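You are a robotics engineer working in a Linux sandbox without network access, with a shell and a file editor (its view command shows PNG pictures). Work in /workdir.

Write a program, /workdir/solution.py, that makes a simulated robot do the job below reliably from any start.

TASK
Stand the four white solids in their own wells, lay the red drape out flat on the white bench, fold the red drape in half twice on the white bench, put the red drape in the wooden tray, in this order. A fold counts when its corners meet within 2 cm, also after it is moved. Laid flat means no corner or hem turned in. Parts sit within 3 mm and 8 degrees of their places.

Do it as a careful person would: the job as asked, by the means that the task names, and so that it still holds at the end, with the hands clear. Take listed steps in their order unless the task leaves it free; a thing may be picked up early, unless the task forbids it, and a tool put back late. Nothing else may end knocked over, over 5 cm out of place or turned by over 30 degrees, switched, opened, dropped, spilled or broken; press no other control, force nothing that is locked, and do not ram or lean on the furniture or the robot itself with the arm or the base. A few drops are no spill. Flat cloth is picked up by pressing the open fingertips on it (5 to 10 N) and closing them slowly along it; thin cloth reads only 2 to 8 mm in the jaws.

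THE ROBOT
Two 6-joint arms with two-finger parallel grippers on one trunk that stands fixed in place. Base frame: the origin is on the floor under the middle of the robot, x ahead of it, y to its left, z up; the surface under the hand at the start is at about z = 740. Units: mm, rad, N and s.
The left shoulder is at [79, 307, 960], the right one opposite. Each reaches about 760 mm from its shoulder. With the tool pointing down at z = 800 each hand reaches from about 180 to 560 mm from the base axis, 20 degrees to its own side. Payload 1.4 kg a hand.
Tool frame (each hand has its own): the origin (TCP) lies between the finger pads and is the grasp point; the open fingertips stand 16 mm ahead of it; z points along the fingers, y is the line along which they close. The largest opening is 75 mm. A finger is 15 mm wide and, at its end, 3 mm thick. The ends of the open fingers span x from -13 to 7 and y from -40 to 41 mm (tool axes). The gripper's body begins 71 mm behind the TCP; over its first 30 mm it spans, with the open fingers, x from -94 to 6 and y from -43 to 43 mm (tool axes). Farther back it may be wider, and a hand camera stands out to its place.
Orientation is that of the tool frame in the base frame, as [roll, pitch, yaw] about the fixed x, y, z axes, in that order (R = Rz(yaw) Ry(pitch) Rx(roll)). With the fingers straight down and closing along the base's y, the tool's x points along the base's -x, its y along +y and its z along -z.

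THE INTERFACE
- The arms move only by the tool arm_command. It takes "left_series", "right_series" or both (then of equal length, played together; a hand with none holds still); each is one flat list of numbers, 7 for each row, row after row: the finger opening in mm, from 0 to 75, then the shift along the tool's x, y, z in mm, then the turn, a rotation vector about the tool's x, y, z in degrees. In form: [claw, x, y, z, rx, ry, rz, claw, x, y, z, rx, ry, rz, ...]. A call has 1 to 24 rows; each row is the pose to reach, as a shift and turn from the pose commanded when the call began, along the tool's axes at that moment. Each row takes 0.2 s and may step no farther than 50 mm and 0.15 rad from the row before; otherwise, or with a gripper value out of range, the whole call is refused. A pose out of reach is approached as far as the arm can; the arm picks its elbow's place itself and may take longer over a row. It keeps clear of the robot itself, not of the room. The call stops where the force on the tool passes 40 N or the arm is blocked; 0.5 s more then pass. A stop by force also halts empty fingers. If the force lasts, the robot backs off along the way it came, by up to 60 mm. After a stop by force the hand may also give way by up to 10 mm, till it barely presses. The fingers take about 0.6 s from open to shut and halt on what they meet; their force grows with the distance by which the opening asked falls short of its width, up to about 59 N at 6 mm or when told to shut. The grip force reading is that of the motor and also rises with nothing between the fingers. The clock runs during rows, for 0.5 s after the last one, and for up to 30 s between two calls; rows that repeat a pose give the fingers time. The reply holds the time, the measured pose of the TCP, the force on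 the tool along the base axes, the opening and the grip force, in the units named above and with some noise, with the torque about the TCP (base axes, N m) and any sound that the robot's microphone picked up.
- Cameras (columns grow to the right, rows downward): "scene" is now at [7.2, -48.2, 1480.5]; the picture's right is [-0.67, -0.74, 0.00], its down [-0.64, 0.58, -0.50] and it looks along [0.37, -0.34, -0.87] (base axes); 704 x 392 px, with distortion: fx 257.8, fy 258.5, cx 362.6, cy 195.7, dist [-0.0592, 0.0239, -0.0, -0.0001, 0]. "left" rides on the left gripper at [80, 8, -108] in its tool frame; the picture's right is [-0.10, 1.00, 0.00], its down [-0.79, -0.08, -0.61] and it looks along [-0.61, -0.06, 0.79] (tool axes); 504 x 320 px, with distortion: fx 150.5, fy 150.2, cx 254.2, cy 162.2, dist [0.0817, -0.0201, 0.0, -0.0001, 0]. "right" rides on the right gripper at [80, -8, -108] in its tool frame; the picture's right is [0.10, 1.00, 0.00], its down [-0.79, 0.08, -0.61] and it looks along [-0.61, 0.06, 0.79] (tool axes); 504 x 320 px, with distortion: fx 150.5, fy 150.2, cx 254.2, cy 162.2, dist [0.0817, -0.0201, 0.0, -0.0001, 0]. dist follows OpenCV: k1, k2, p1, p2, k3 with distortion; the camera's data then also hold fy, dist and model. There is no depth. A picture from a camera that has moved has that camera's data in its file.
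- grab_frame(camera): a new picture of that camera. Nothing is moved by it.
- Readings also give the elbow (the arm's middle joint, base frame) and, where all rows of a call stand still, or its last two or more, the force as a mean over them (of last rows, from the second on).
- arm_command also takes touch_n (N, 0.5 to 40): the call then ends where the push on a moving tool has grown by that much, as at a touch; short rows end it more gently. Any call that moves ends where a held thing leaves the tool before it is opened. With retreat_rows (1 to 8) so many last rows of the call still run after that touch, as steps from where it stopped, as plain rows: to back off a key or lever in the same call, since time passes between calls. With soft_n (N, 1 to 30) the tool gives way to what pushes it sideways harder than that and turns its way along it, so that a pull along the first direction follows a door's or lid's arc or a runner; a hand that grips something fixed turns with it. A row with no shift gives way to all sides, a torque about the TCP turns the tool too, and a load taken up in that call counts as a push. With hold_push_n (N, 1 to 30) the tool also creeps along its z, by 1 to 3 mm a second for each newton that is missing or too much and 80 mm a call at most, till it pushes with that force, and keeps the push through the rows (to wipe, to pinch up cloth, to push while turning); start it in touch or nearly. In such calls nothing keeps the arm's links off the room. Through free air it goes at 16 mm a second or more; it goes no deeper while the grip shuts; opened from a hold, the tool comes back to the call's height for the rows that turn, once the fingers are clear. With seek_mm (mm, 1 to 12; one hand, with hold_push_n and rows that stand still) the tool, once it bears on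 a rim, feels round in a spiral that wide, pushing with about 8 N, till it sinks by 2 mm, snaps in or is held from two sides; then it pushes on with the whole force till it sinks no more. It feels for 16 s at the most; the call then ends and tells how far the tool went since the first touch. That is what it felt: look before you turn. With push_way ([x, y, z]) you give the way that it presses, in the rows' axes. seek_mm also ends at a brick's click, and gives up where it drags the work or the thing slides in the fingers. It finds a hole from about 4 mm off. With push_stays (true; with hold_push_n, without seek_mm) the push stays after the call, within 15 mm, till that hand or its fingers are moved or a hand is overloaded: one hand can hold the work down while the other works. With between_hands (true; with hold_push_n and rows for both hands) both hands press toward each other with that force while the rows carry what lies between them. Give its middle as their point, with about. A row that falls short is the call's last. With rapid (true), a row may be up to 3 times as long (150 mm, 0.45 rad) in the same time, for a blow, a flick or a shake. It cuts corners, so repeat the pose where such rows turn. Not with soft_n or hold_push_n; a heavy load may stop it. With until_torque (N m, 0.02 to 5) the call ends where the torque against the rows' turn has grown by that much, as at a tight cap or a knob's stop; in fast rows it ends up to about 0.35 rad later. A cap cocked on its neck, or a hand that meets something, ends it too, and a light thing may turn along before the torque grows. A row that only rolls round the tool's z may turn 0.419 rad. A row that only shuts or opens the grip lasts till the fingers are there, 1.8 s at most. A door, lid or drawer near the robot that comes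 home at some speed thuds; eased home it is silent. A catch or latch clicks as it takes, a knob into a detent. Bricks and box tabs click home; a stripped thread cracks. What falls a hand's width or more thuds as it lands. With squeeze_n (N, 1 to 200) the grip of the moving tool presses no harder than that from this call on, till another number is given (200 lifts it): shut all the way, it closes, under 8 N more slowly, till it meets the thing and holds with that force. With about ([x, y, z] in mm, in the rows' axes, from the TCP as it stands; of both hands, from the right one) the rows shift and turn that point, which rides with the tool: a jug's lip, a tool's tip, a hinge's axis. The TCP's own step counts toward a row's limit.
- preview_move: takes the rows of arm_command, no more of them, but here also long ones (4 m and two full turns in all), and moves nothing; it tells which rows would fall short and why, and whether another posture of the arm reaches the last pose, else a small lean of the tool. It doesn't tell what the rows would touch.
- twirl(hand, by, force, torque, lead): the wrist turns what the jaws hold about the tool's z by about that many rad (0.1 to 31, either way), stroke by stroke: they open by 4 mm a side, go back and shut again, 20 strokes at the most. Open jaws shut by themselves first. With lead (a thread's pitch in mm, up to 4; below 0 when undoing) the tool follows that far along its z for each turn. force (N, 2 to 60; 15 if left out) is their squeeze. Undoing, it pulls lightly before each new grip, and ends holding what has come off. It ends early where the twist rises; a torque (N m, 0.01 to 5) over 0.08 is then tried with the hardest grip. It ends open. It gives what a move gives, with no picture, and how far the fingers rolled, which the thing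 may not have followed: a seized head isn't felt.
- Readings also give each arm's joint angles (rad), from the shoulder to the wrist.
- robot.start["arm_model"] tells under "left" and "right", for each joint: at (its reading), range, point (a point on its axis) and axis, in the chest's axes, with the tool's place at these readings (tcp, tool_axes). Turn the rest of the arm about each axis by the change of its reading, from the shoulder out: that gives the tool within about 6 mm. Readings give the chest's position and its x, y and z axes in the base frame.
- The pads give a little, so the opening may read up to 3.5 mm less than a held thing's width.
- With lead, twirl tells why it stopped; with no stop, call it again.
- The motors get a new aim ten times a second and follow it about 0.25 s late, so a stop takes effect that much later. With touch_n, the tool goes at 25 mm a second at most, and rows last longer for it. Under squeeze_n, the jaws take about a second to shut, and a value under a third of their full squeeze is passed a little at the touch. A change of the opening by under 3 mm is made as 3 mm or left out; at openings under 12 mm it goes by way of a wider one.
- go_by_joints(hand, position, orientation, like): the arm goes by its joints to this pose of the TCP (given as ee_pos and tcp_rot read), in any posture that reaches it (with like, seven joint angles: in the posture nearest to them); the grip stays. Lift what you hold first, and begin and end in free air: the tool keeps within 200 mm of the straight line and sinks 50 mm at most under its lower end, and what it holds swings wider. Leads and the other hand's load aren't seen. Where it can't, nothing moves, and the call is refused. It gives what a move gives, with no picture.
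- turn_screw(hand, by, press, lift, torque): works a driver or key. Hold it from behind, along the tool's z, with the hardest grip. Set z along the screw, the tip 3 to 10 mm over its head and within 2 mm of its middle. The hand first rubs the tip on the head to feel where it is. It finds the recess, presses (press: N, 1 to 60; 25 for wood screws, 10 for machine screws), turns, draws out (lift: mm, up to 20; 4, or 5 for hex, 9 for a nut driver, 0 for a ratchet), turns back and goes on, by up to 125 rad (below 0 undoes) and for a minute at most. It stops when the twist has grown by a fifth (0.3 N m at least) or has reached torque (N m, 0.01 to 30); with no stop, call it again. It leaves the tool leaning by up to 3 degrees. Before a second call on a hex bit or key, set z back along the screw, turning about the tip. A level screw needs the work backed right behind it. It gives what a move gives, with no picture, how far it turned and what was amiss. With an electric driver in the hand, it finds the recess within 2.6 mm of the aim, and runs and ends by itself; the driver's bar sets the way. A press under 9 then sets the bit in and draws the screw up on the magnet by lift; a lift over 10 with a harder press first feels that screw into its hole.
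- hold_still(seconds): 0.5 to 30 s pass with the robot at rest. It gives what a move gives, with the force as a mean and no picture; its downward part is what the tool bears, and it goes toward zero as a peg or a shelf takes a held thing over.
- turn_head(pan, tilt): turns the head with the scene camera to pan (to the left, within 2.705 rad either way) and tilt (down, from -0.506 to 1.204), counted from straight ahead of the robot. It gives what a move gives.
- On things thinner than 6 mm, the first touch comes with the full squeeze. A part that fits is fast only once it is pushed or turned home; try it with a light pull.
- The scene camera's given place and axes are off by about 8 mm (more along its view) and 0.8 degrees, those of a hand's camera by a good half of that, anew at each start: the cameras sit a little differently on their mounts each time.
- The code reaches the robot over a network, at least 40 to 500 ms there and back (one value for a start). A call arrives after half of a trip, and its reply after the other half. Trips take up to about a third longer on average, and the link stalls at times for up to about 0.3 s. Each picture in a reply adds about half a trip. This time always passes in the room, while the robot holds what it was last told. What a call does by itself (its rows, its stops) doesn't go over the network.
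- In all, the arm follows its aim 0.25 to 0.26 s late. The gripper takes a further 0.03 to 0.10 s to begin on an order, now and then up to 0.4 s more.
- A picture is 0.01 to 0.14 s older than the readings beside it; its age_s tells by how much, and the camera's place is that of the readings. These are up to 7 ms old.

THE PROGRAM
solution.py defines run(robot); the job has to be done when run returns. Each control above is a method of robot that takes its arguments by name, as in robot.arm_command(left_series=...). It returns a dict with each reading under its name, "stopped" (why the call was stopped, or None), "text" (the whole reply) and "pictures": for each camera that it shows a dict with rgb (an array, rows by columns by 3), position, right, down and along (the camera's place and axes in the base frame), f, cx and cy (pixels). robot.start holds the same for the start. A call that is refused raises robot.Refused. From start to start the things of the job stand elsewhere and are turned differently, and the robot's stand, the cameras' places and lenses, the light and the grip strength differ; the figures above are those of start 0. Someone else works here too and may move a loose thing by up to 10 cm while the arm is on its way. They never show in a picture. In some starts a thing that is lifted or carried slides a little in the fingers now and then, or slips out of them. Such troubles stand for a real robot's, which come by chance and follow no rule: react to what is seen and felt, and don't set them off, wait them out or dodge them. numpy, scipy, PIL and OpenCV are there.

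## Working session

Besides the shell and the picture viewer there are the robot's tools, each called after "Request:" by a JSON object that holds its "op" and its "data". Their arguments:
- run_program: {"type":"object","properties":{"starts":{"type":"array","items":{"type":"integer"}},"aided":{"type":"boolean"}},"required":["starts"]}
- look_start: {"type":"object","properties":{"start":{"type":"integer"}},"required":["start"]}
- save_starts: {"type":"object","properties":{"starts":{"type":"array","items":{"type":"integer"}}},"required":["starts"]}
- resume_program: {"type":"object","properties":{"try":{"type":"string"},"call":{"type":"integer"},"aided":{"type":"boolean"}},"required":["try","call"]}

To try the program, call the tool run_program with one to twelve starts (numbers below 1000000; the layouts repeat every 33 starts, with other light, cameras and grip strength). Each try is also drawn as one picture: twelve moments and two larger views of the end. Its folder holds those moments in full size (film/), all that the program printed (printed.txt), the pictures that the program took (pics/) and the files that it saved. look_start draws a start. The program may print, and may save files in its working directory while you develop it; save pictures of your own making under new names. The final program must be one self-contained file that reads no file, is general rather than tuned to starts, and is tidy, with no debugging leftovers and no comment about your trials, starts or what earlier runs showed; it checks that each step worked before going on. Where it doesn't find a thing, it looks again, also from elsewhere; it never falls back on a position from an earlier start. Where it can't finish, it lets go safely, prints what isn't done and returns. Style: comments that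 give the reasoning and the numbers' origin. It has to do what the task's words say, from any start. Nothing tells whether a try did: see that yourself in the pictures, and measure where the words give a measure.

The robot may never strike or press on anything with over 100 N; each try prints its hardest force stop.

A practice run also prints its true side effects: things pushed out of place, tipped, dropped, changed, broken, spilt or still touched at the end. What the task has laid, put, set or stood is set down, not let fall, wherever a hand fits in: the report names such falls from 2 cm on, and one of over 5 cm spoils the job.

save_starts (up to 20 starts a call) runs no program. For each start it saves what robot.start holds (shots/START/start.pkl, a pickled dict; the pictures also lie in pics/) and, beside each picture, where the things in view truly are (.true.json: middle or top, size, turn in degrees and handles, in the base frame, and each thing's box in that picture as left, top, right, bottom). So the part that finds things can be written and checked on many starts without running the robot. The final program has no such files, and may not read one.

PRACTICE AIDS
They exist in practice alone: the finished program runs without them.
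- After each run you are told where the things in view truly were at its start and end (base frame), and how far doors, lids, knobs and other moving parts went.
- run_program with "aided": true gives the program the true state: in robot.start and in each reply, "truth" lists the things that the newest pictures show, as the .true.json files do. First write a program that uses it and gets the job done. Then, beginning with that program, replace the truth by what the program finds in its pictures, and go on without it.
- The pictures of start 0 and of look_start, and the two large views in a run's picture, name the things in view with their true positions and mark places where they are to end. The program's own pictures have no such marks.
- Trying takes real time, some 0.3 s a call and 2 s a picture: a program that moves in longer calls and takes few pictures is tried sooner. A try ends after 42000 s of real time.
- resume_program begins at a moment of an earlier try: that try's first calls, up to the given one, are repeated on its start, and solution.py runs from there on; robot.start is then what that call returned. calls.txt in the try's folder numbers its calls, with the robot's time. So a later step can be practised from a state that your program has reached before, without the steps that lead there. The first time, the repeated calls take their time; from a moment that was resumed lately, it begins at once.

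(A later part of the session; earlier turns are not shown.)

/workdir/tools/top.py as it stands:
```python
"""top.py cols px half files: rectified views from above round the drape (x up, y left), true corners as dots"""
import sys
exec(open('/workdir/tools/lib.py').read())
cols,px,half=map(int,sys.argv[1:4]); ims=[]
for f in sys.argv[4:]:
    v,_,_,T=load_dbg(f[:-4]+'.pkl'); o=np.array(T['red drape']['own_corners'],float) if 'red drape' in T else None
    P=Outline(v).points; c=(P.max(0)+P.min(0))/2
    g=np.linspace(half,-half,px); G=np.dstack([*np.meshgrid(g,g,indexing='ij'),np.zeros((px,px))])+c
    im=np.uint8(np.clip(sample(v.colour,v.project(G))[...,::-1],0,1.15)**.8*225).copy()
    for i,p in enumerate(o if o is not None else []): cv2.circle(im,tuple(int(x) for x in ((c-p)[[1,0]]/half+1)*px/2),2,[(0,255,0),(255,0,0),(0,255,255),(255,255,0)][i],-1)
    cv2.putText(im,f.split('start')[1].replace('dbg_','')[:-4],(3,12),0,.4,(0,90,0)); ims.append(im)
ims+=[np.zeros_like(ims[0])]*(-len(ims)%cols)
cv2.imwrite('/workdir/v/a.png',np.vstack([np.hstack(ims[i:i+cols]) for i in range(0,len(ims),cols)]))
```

```bash
cd /workdir && python3 tools/top.py 4 420 270 runs/142_start3/dbg_{098,111,137}_spread.jpg runs/142_start20/dbg_161_spread.jpg runs/142_start2/dbg_{107,120,133,167}_spread.jpg runs/142_start13/dbg_{116,142,154}_spread.jpg runs/142_start20/dbg_187_spread.jpg; for s in 2 13; do echo == $s; grep -v "pressed\|shut \|agreement\|refind\|lack 0.0" runs/142_start$s/log.txt | cut -c1-220 | grep -v "^  File\|^    "; done
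```

```text
== 2
SEATED call 38 real 85
site [450. 210.] -5 0.68 1 [array([0., 0.]), array([ -17.3, -190.7])]
shift tray [ -17.3 -190.7] 0 0.99 right [ -35. -137.   -2.] 5.0 0 call 39
   width 4.8
   quad [477.1 196.3] len [170.1 252.3 176.3 202.6] blunt [24.3  9.2 -1.6 22.8] waves [ 5.4 33.8  2.4 32.9] area 0.240
DRAPE spread [[483, 237, 741], [382, 309, 741], [439, 97, 742], [551, 127, 741]] open 0.25 top 807.0 call 55 real 143
   widths [1.6, 5.4] call 66
   stretch 375 357
   quad [471.7 181.9] len [307.6 352.  274.6 371.5] blunt [-6.   2.9 38.2 18.1] waves [14.5 37.7 56.8 12. ] area 0.615
DRAPE spread [[291, 341, 741], [588, 394, 761], [587, 70, 748], [387, 12, 750]] open 0.6 top 791.0 call 82 real 312
  pair 0.249 0.93 [([294, 345], 0.97, '0'), ([395, 16], 0.34, '3')]
   widths [1.9, 1.9] call 93
   stretch 412 380
   quad [470.1 201.5] len [329.8 376.5 255.1 398.3] blunt [ 1.2  3.8 17.1  4.9] waves [ 3.3 16.4  6.9  3.5] area 0.741
DRAPE spread [[585, 393, 741], [309, 396, 741], [367, 52, 742], [536, 6, 743]] open 0.75 top 768.0 call 107 real 420
   ironed (array([7.2, 3.1, 3.3]), array([5.2, 6.2, 7.9]), 'tilt 1.0')
   quad [462.6 194.5] len [327.  388.3 278.3 395. ] blunt [ 1.6  3.3 13.1  1.8] waves [ 4.6 12.7  8.5  5.4] area 0.770
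DRAPE spread [[576, 388, 741], [303, 389, 741], [346, 24, 741], [540, 3, 746]] open 0.78 top 763.0 call 120 real 463
   ironed (array([7.5, 5.3, 3.5]), array([5. , 5.2, 8.7]), 'tilt 1.9')
   quad [446.9 173. ] len [325.9 387.4 298.6 393.1] blunt [3.1 2.4 9.9 1.2] waves [ 5.  11.9  1.5  1.7] area 0.791
DRAPE spread [[555, 366, 741], [285, 367, 741], [321, 0, 741], [539, -22, 747]] open 0.8 top 760.0 call 133 real 512
   widths [0, 1.9] call 145
   widths [1.9] call 152
   stretch 401 375
T set x 350,62,83,336 y 179,182,-203,-213 z 4,1,0,1 top 22 tip 80,182,-1 w1.9 tip 94,-187,4 w1.9 
   opened (array([  1.1, -10.1,  -0.7]), array([ 4.7, -0.3,  5.7]), 'tilt 0.3') (array([13.6,  0.3,  3.8]), array([5.4, 4.3, 9.2]), 'tilt 1.7')
   quad [411.3 204. ] len [364.4 388.1 338.8 396.7] blunt [ 4.2  2.9 -1.8  6.6] waves [2.3 8.7 2.4 4. ] area 0.879
DRAPE spread [[608, 376, 743], [253, 409, 741], [230, 19, 741], [558, -11, 741]] open 0.89 top 757.0 call 167 real 772
   ironed (array([-12. , -23.5,  -1.3]), array([-11.3,  -4.9,  12. ]), 'tilt 4.0') (array([-6. , 24.3,  3.5]), array([-4.6,  3.1, 11.5]), 'tilt 0.8')
Giving this up: the drape would not lie flat.
Traceback (most recent call last):
<run_path>.Failed: the drape would not lie flat

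Not done: lay the drape out flat; fold the drape twice; put the drape in the tray.
DONE 1 calls 181
real 816
== 13
SEATED call 45 real 91
site [470. 140.] -5 0.17 1 [array([0., 0.]), array([  0., -52.])]
shift tray [  0. -52.] 0 0.97 right [ 35. 137.  -2.] 5.0 0 call 46
   width 4.8
   quad [478.9 167.3] len [202.3 294.8 150.9 200.8] blunt [23.1 28.1 18.2 26.7] waves [ 8.  42.2 50.3 46.1] area 0.245
DRAPE spread [[489, 214, 741], [359, 281, 741], [456, 122, 743], [552, 99, 741]] open 0.24 top 802.0 call 62 real 126
   widths [0, 2] call 74
   widths [0] call 79
Taking the drape anew: the fingers got no cloth.
  ! left hand out of reach, approached as far as the arm can: row 3 (row 3: the arm would meet the other arm; short by 12.0 mm and 0.0 rad) [58.1]
Letting go where the hands are: left hand out of reach, approached as far as the arm can: row 3 (row 3: the arm would meet the other arm; short by 12.0 mm and 0.0 rad).
   quad [470.  190.9] len [189.5 188.4 198.5 175.8] blunt [ 9.5 17.9 -0.5  7.2] waves [14.8 29.2 61.4 33.6] area 0.239
DRAPE spread [[502, 211, 741], [416, 315, 741], [455, 139, 741], [552, 99, 741]] open 0.25 top 800.0 call 88 real 265
   widths [2.7, 2] call 100
   stretch 369 338
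   quad [544.8 129.7] len [179.6 390.2 146.3 399.1] blunt [17.6  6.8  0.9  0.6] waves [13.   4.2  2.4 20.9] area 0.423
DRAPE spread [[471, 317, 741], [603, 331, 741], [503, 31, 747], [460, -72, 741]] open 0.42 top 781.0 call 116 real 400
   widths [2, 12.9] call 127
   stretch 405 374
T set x 58,408,319,121 y 196,124,-252,-188 z 6,1,1,2 top 22 tip 87,187,1 w2.0 tip 90,-187,-3 w12.6 
   opened (array([ 2.8, -4.1, -1.8]), array([ 4.5, -2.5,  3.6]), 'tilt -0.0') (array([ 9.7,  4.2, -0.7]), array([5.5, 3.8, 7.2]), 'tilt 1.2')
   quad [414.4 109.8] len [389.9 407.4 248.8 360.7] blunt [ 6.1 11.7  2.2  1.2] waves [9.5 7.  9.3 6.8] area 0.772
DRAPE spread [[268, 350, 741], [633, 226, 741], [488, -124, 752], [299, -30, 741]] open 0.79 top 764.0 call 142 real 587
   ironed (array([ 1.6, -4.9, -1.6]), array([-3.3, -3.4, 13.9]), 'tilt -0.3')
   quad [408.9 122.2] len [391.3 404.5 269.4 373.1] blunt [ 7.2  6.9  3.  -1. ] waves [1.9 8.2 9.  5.2] area 0.820
DRAPE spread [[275, 377, 741], [635, 231, 741], [481, -121, 753], [290, -1, 743]] open 0.83 top 759.0 call 154 real 628
  pair 0.152 0.90 [([630, 233], 0.59, '1'), ([485, -115], 0.08, '2')]
   widths [1.7, 2] call 166
   stretch 390 362
   quad [493.6 163.6] len [251.1 388.6 329.5 404.2] blunt [ 4.9  7.1 22.6 10.9] waves [13.9  4.9 10.9  6.5] area 0.734
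DRAPE spread [[399, 374, 742], [656, 293, 741], [623, -70, 741], [333, 11, 741]] open 0.73 top 772.0 call 177 real 733
   ironed (array([ 3.6, -0.4, -2.8]), array([4.2, 6.1, 6.8]), 'tilt 0.2')
Giving this up: the drape would not lie flat.
Traceback (most recent call last):
<run_path>.Failed: the drape would not lie flat

Not done: lay the drape out flat; fold the drape twice; put the drape in the tray.
DONE 1 calls 190
real 768
```

View /workdir/v/a.png

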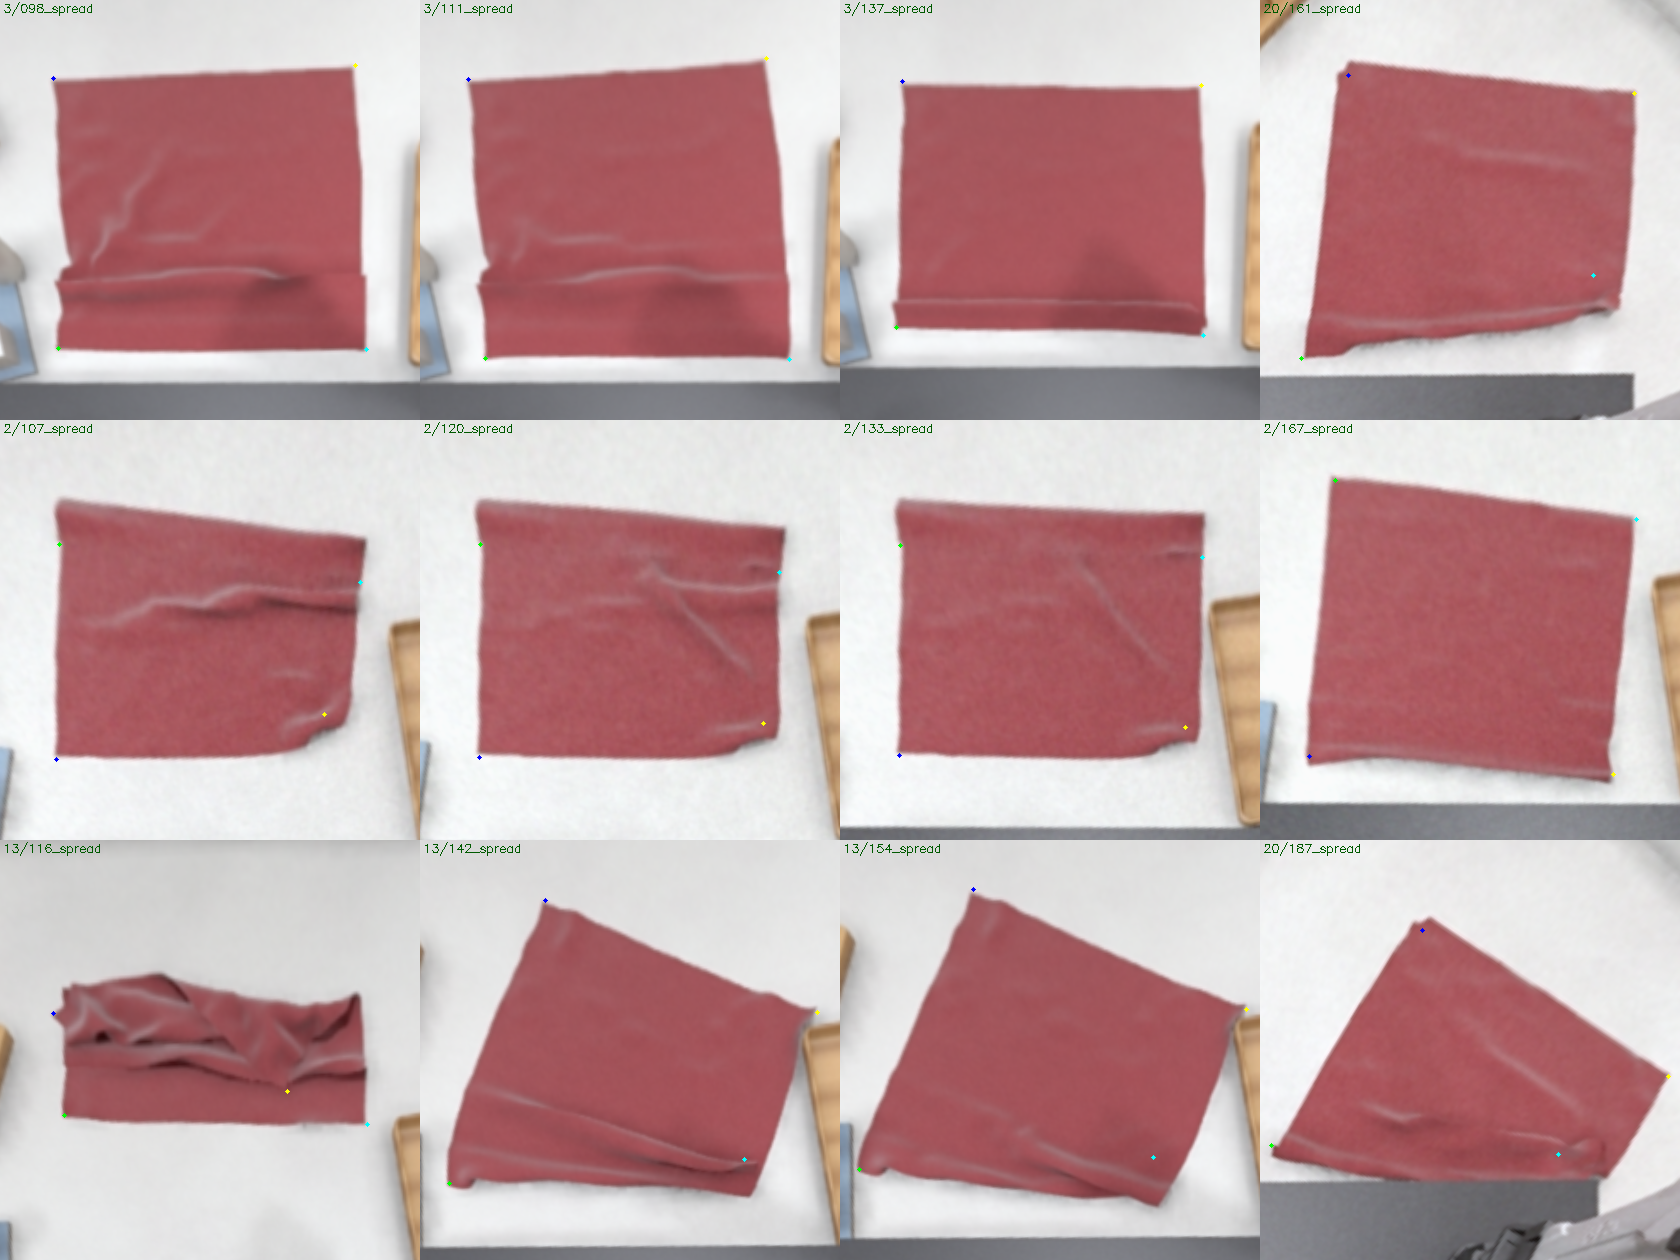

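```bash
cd /workdir && nproc && free -g | head -2 && cat src/20_motion.py | sed -n 1,215p
```

```text
2
               total        used        free      shared  buff/cache   available
Mem:               3           0           3           0           0           3
# -------------------------------------------------------------------- motion

# The joints are springs (N m per rad) with dry friction: each comes to rest
# short of its aim by DEAD_BAND, half the width of its hysteresis loop.
STIFFNESS = np.array([80.0, 80.0, 80.0, 10.0, 10.0, 10.0])
DEAD_BAND = np.radians([0.3, 1.45, 1.0, 0.8, 0.65, 0.55])
# Behind the motor, each link trails by the play of its gear.
GEAR_PLAY = np.radians([0.14, 0.08, 0.04, 0.04, 0.07, 0.08])
JITTER = np.radians(0.15)  # the scatter of where a joint comes to rest
ROW_MM, ROW_RAD, CALL_ROWS = 48.0, 0.145, 24  # just inside arm_command's limits
ARMS_APART = 25.0  # each arm may trail its command by some 10 mm
DETOURS = sorted(itertools.product(range(0, 121, 20), range(-60, 121, 20)), key=lambda d: np.hypot(*d))
LIFT = 95.0  # how far a hand comes straight down and goes straight up
CLEAR_Z = BENCH_Z + 115  # a hand above this passes over everything on the bench


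def spread_over(knots, count, way=None):
    """So many even steps through knots that lie so far along a way; the first knot is left out."""
    way = np.arange(len(knots)) if way is None else way
    return np.array([np.interp(np.linspace(0, way[-1], count + 1)[1:], way, k) for k in np.transpose(knots)]).T


class Arm:
    """One arm: what it was told, what it reads, and how its readings err."""

    def __init__(self, hand, reading):
        self.hand, self.shoulder = hand, SHOULDER[hand]
        self.ahead = inverse(hand, self.shoulder + [300, 0, -100], tool_turn(0))
        self.set_error(np.zeros(12))
        self.wall = level(0), 1000.0  # the way to the wall behind the bench and its distance, once they are known
        self.update(reading)
        self.told, self.claw = self.read, OPEN  # the pose that the next rows count from
        self.forget_aim()

    def forget_aim(self):
        self.drag = np.zeros(6)  # the way that each joint last moved, -1 to 1
        self.aim = self.q        # the true joint angles that are aimed at
        self.push = np.zeros(3)  # the force that the tool is asked to exert
        self.trim = np.zeros(6)  # what settling has added to the command

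    def set_error(self, error):
        """Six joint offsets, then a shift and a turn of the whole arm.

        The shift is counted at a tool ahead of the shoulder, where it is least.
        """
        self.error, self.offset, self.turn = error, error[:6], turn_matrix(error[9:])
        read, true = (forward(self.hand, self.ahead + d)[0] for d in (0, self.offset))
        self.shift = read + error[6:9] - self.turn @ true

    def tool(self, q):
        """The true pose of the tool at true joint angles."""
        p, R = forward(self.hand, q)
        return self.turn @ p + self.shift, self.turn @ R

    def joints(self, p, R):
        return inverse(self.hand, (p - self.shift) @ self.turn, self.turn.T @ R)

    def update(self, reading):
        turn = Rotation.from_euler("xyz", reading[self.hand + "_tcp_rot"]).as_matrix()
        self.read = (np.array(reading[self.hand + "_ee_pos"], float), turn)
        self.width = float(reading[self.hand + "_width"])
        self.force = np.array(reading[self.hand + "_contact_force"], float)

    @property
    def q(self):
        return inverse(self.hand, *self.read) + self.offset - GEAR_PLAY * self.drag

    @property
    def pose(self):
        return self.tool(self.q)

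    @property
    def goal(self):
        return self.tool(self.aim)

    def leeways(self, p, R):
        """About the radians left to the joint stops, to singular elbow, wrist and shoulder, to robot, wall and bench."""
        q = self.joints(p, R)
        short = norm(self.tool(q)[0] - p) if q[2] <= ELBOW_STRAIGHT else 0.0
        centres, radii = p + OPEN_HAND[:, :3] @ R.T, OPEN_HAND[:, 3]
        # Within 0.35 rad of a straight elbow, its friction alone reads as 40 N and stops the arm.
        return np.append(np.minimum(q - self.offset - Q_LOW, Q_HIGH + self.offset - q),
                         [0.5 * (q[2] - ELBOW_STRAIGHT - 0.35) - short / 100, 1.25 - abs(q[4] - np.pi / 2),
                          (norm((p - R @ HAND - self.shoulder)[:2]) - 45) / 300,
                          (body_gap(self.hand, q - self.offset) - 10) / 150,
                          (self.wall[1] - centres @ self.wall[0] - radii).min() / 200,
                          (centres[:, 2] - radii - BENCH_Z)[BEHIND_FINGERS].min() / 70])

    def leeway(self, p, R):
        return self.leeways(p, R).min()

    def line(self, p, R=None, step=30.0, rows=1, start=None):
        """Joint rows that take the tool along a straight line."""
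        p0, R0 = start or self.goal
        turn = turn_vector(R0.T @ (R0 if R is None else R))
        n = int(np.ceil(max(rows, norm(p - p0) / step, norm(turn) * 280 / step)))
        return [self.joints(p0 + t * (p - p0), R0 @ turn_matrix(t * turn))
                for t in np.arange(1, n + 1) / n]

    def swing(self, p, R, floor=CLEAR_Z, step=40.0):
        """Joint rows to a pose: by the joints, but over floor and round the robot itself."""
        def cleared(q):
            place, turn = self.tool(q)
            lowest = (place[2] + OPEN_HAND[:, :3] @ turn[2] - OPEN_HAND[:, 3]).min()
            place = place + max(0.0, floor - lowest) * UP
            out = level(heading(place - self.shoulder))
            for rise, away in DETOURS:
                if self.leeway(place + rise * UP + away * out, turn) > enough:
                    return self.joints(place + rise * UP + away * out, turn)
            return q

        enough = min(0.08, self.leeway(p, R), self.leeway(*self.goal)) - 0.01
        end = self.joints(p, R)
        knots = np.array([self.aim, *map(cleared, np.linspace(self.aim, end, 25)), end])
        poses = [self.tool(q) for q in knots]
        way = np.cumsum([0] + [max(norm(b[0] - a[0]), 300 * norm(turn_vector(a[1].T @ b[1])), 1e-3)
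                               for a, b in zip(poses, poses[1:])])
        self.trim = np.zeros(6)
        return spread_over(knots, int(np.ceil(way[-1] / step)), way)

    def order(self, q, push):
        """The pose to command so that the joints come to q and the tool exerts push."""
        self.drag = np.clip(self.drag + (q - self.aim) / 0.002, -1, 1)
        self.aim, self.push = q, push
        points, _, p, _ = chain(self.hand, q)
        band = DEAD_BAND.copy()
        # The shoulder's friction grows with its load, so with the wrist's reach.
        band[1] *= 0.55 + 0.45 * norm((points[3] - points[1])[:2]) / 380
        spring = jacobian(self.hand, q)[:3].T @ push / 1000 / STIFFNESS
        told = q - self.offset + self.drag * (band + GEAR_PLAY) + spring + self.trim
        told[2] = max(told[2], ELBOW_STRAIGHT + 0.1)
        return forward(self.hand, np.clip(told, Q_LOW + 0.04, Q_HIGH - 0.04))

    def make_up(self):
        """Add to the command what each joint still lacks, where that is more than its jitter."""
        lack = self.aim - self.q
        matters = abs(lack) > JITTER + GEAR_PLAY
        # A joint that has gone too far must cross its dead band again, and then tends to jump.
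        back = matters & (lack * self.drag < 0)
        self.trim += matters * lack - back * np.sign(lack) * 2 * JITTER
        self.drag = np.where(matters, np.sign(lack), self.drag)


def in_short_rows(tracks):
    """The same tracks, with rows put in wherever a step is longer than arm_command takes."""
    rows = {arm: [arm.told] for arm in tracks}
    for poses in zip(*tracks.values()):
        steps = [(p - old[-1][0], turn_vector(old[-1][1].T @ R), claw)
                 for (p, R, claw), old in zip(poses, rows.values())]
        parts = int(max(max(norm(shift) / ROW_MM, norm(turn) / ROW_RAD) for shift, turn, _ in steps)) + 1
        for (shift, turn, claw), old in zip(steps, rows.values()):
            p, R = old[-1][:2]
            old += [(p + t * shift, R @ turn_matrix(t * turn), claw) for t in np.arange(1, parts + 1) / parts]
    return {arm: old[1:] for arm, old in rows.items()}


class Rig:
    """The robot with its two arms."""

    def __init__(self, robot):
        self.robot = robot
        self.left, self.right = self.arms = [Arm(hand, robot.start) for hand in SIDE]
        self.reply = robot.start

    def note(self, reply):
        self.reply = reply
        for arm in self.arms:
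            arm.update(reply)

    def wait(self, seconds):
        self.note(self.robot.hold_still(seconds=seconds))

    def play(self, paths, claw=None, push=(0, 0, 0), rest=2):
        """Run joint rows ({arm: rows}) while the opening and the push ramp to new values.

        The wrists need two rows of rest to catch up.
        """
        n = max(len(path) for path in paths.values())
        tracks = {arm: [] for arm in paths}
        for arm, path in paths.items():
            claw0, push0 = arm.claw, arm.push
            claw1 = claw0 if claw is None else claw[arm] if isinstance(claw, dict) else claw
            for t, q in zip(np.arange(1, n + 1) / n, spread_over([arm.aim, *path], n)):
                pose = arm.order(q, push0 + t * (np.asarray(push) - push0))
                opening = claw0 + t * (claw1 - claw0)
                # To narrow openings the fingers go by way of a wider one, which would ruck the cloth up.
                tracks[arm].append((*pose, opening * (opening > 13)))
            tracks[arm] += tracks[arm][-1:] * rest
        self.follow(tracks)

    def follow(self, tracks):
        """Command poses ({arm: [(place, turn, opening)]}), call after call.

        A joint that sticks in its dead band can stop a call as blocked, and a change in a pinched
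        fold as a lost load. These are worth going on after, as is a joint that grazes its end.
        """
        stops = 0
        while any(tracks.values()):
            tracks = in_short_rows(tracks)
            done = min(CALL_ROWS, *map(len, tracks.values()))
            series = {}
            for arm, track in tracks.items():
                p0, R0 = arm.told
                series[arm.hand + "_series"] = [
                    float(x) for p, R, claw in track[:done]
                    for x in (np.clip(claw, 0, OPEN), *(R0.T @ (p - p0)), *np.degrees(turn_vector(R0.T @ R)))]
            self.note(self.robot.arm_command(**series))
            short = re.search(".*out of reach.*", self.reply["text"])
            trouble = self.reply["stopped"] or (short and short[0])
            if trouble:
                print("  !", trouble[:150], [a.width for a in tracks])  # dev
                row = re.search(r"row (\d+)", trouble)
                done, stops = min(done, int(row[1])) if row else done, stops + 1 + ("outside" in trouble)
            for arm, track in tracks.items():
                arm.told, arm.claw = track[done - 1][:2], track[done - 1][2]
```

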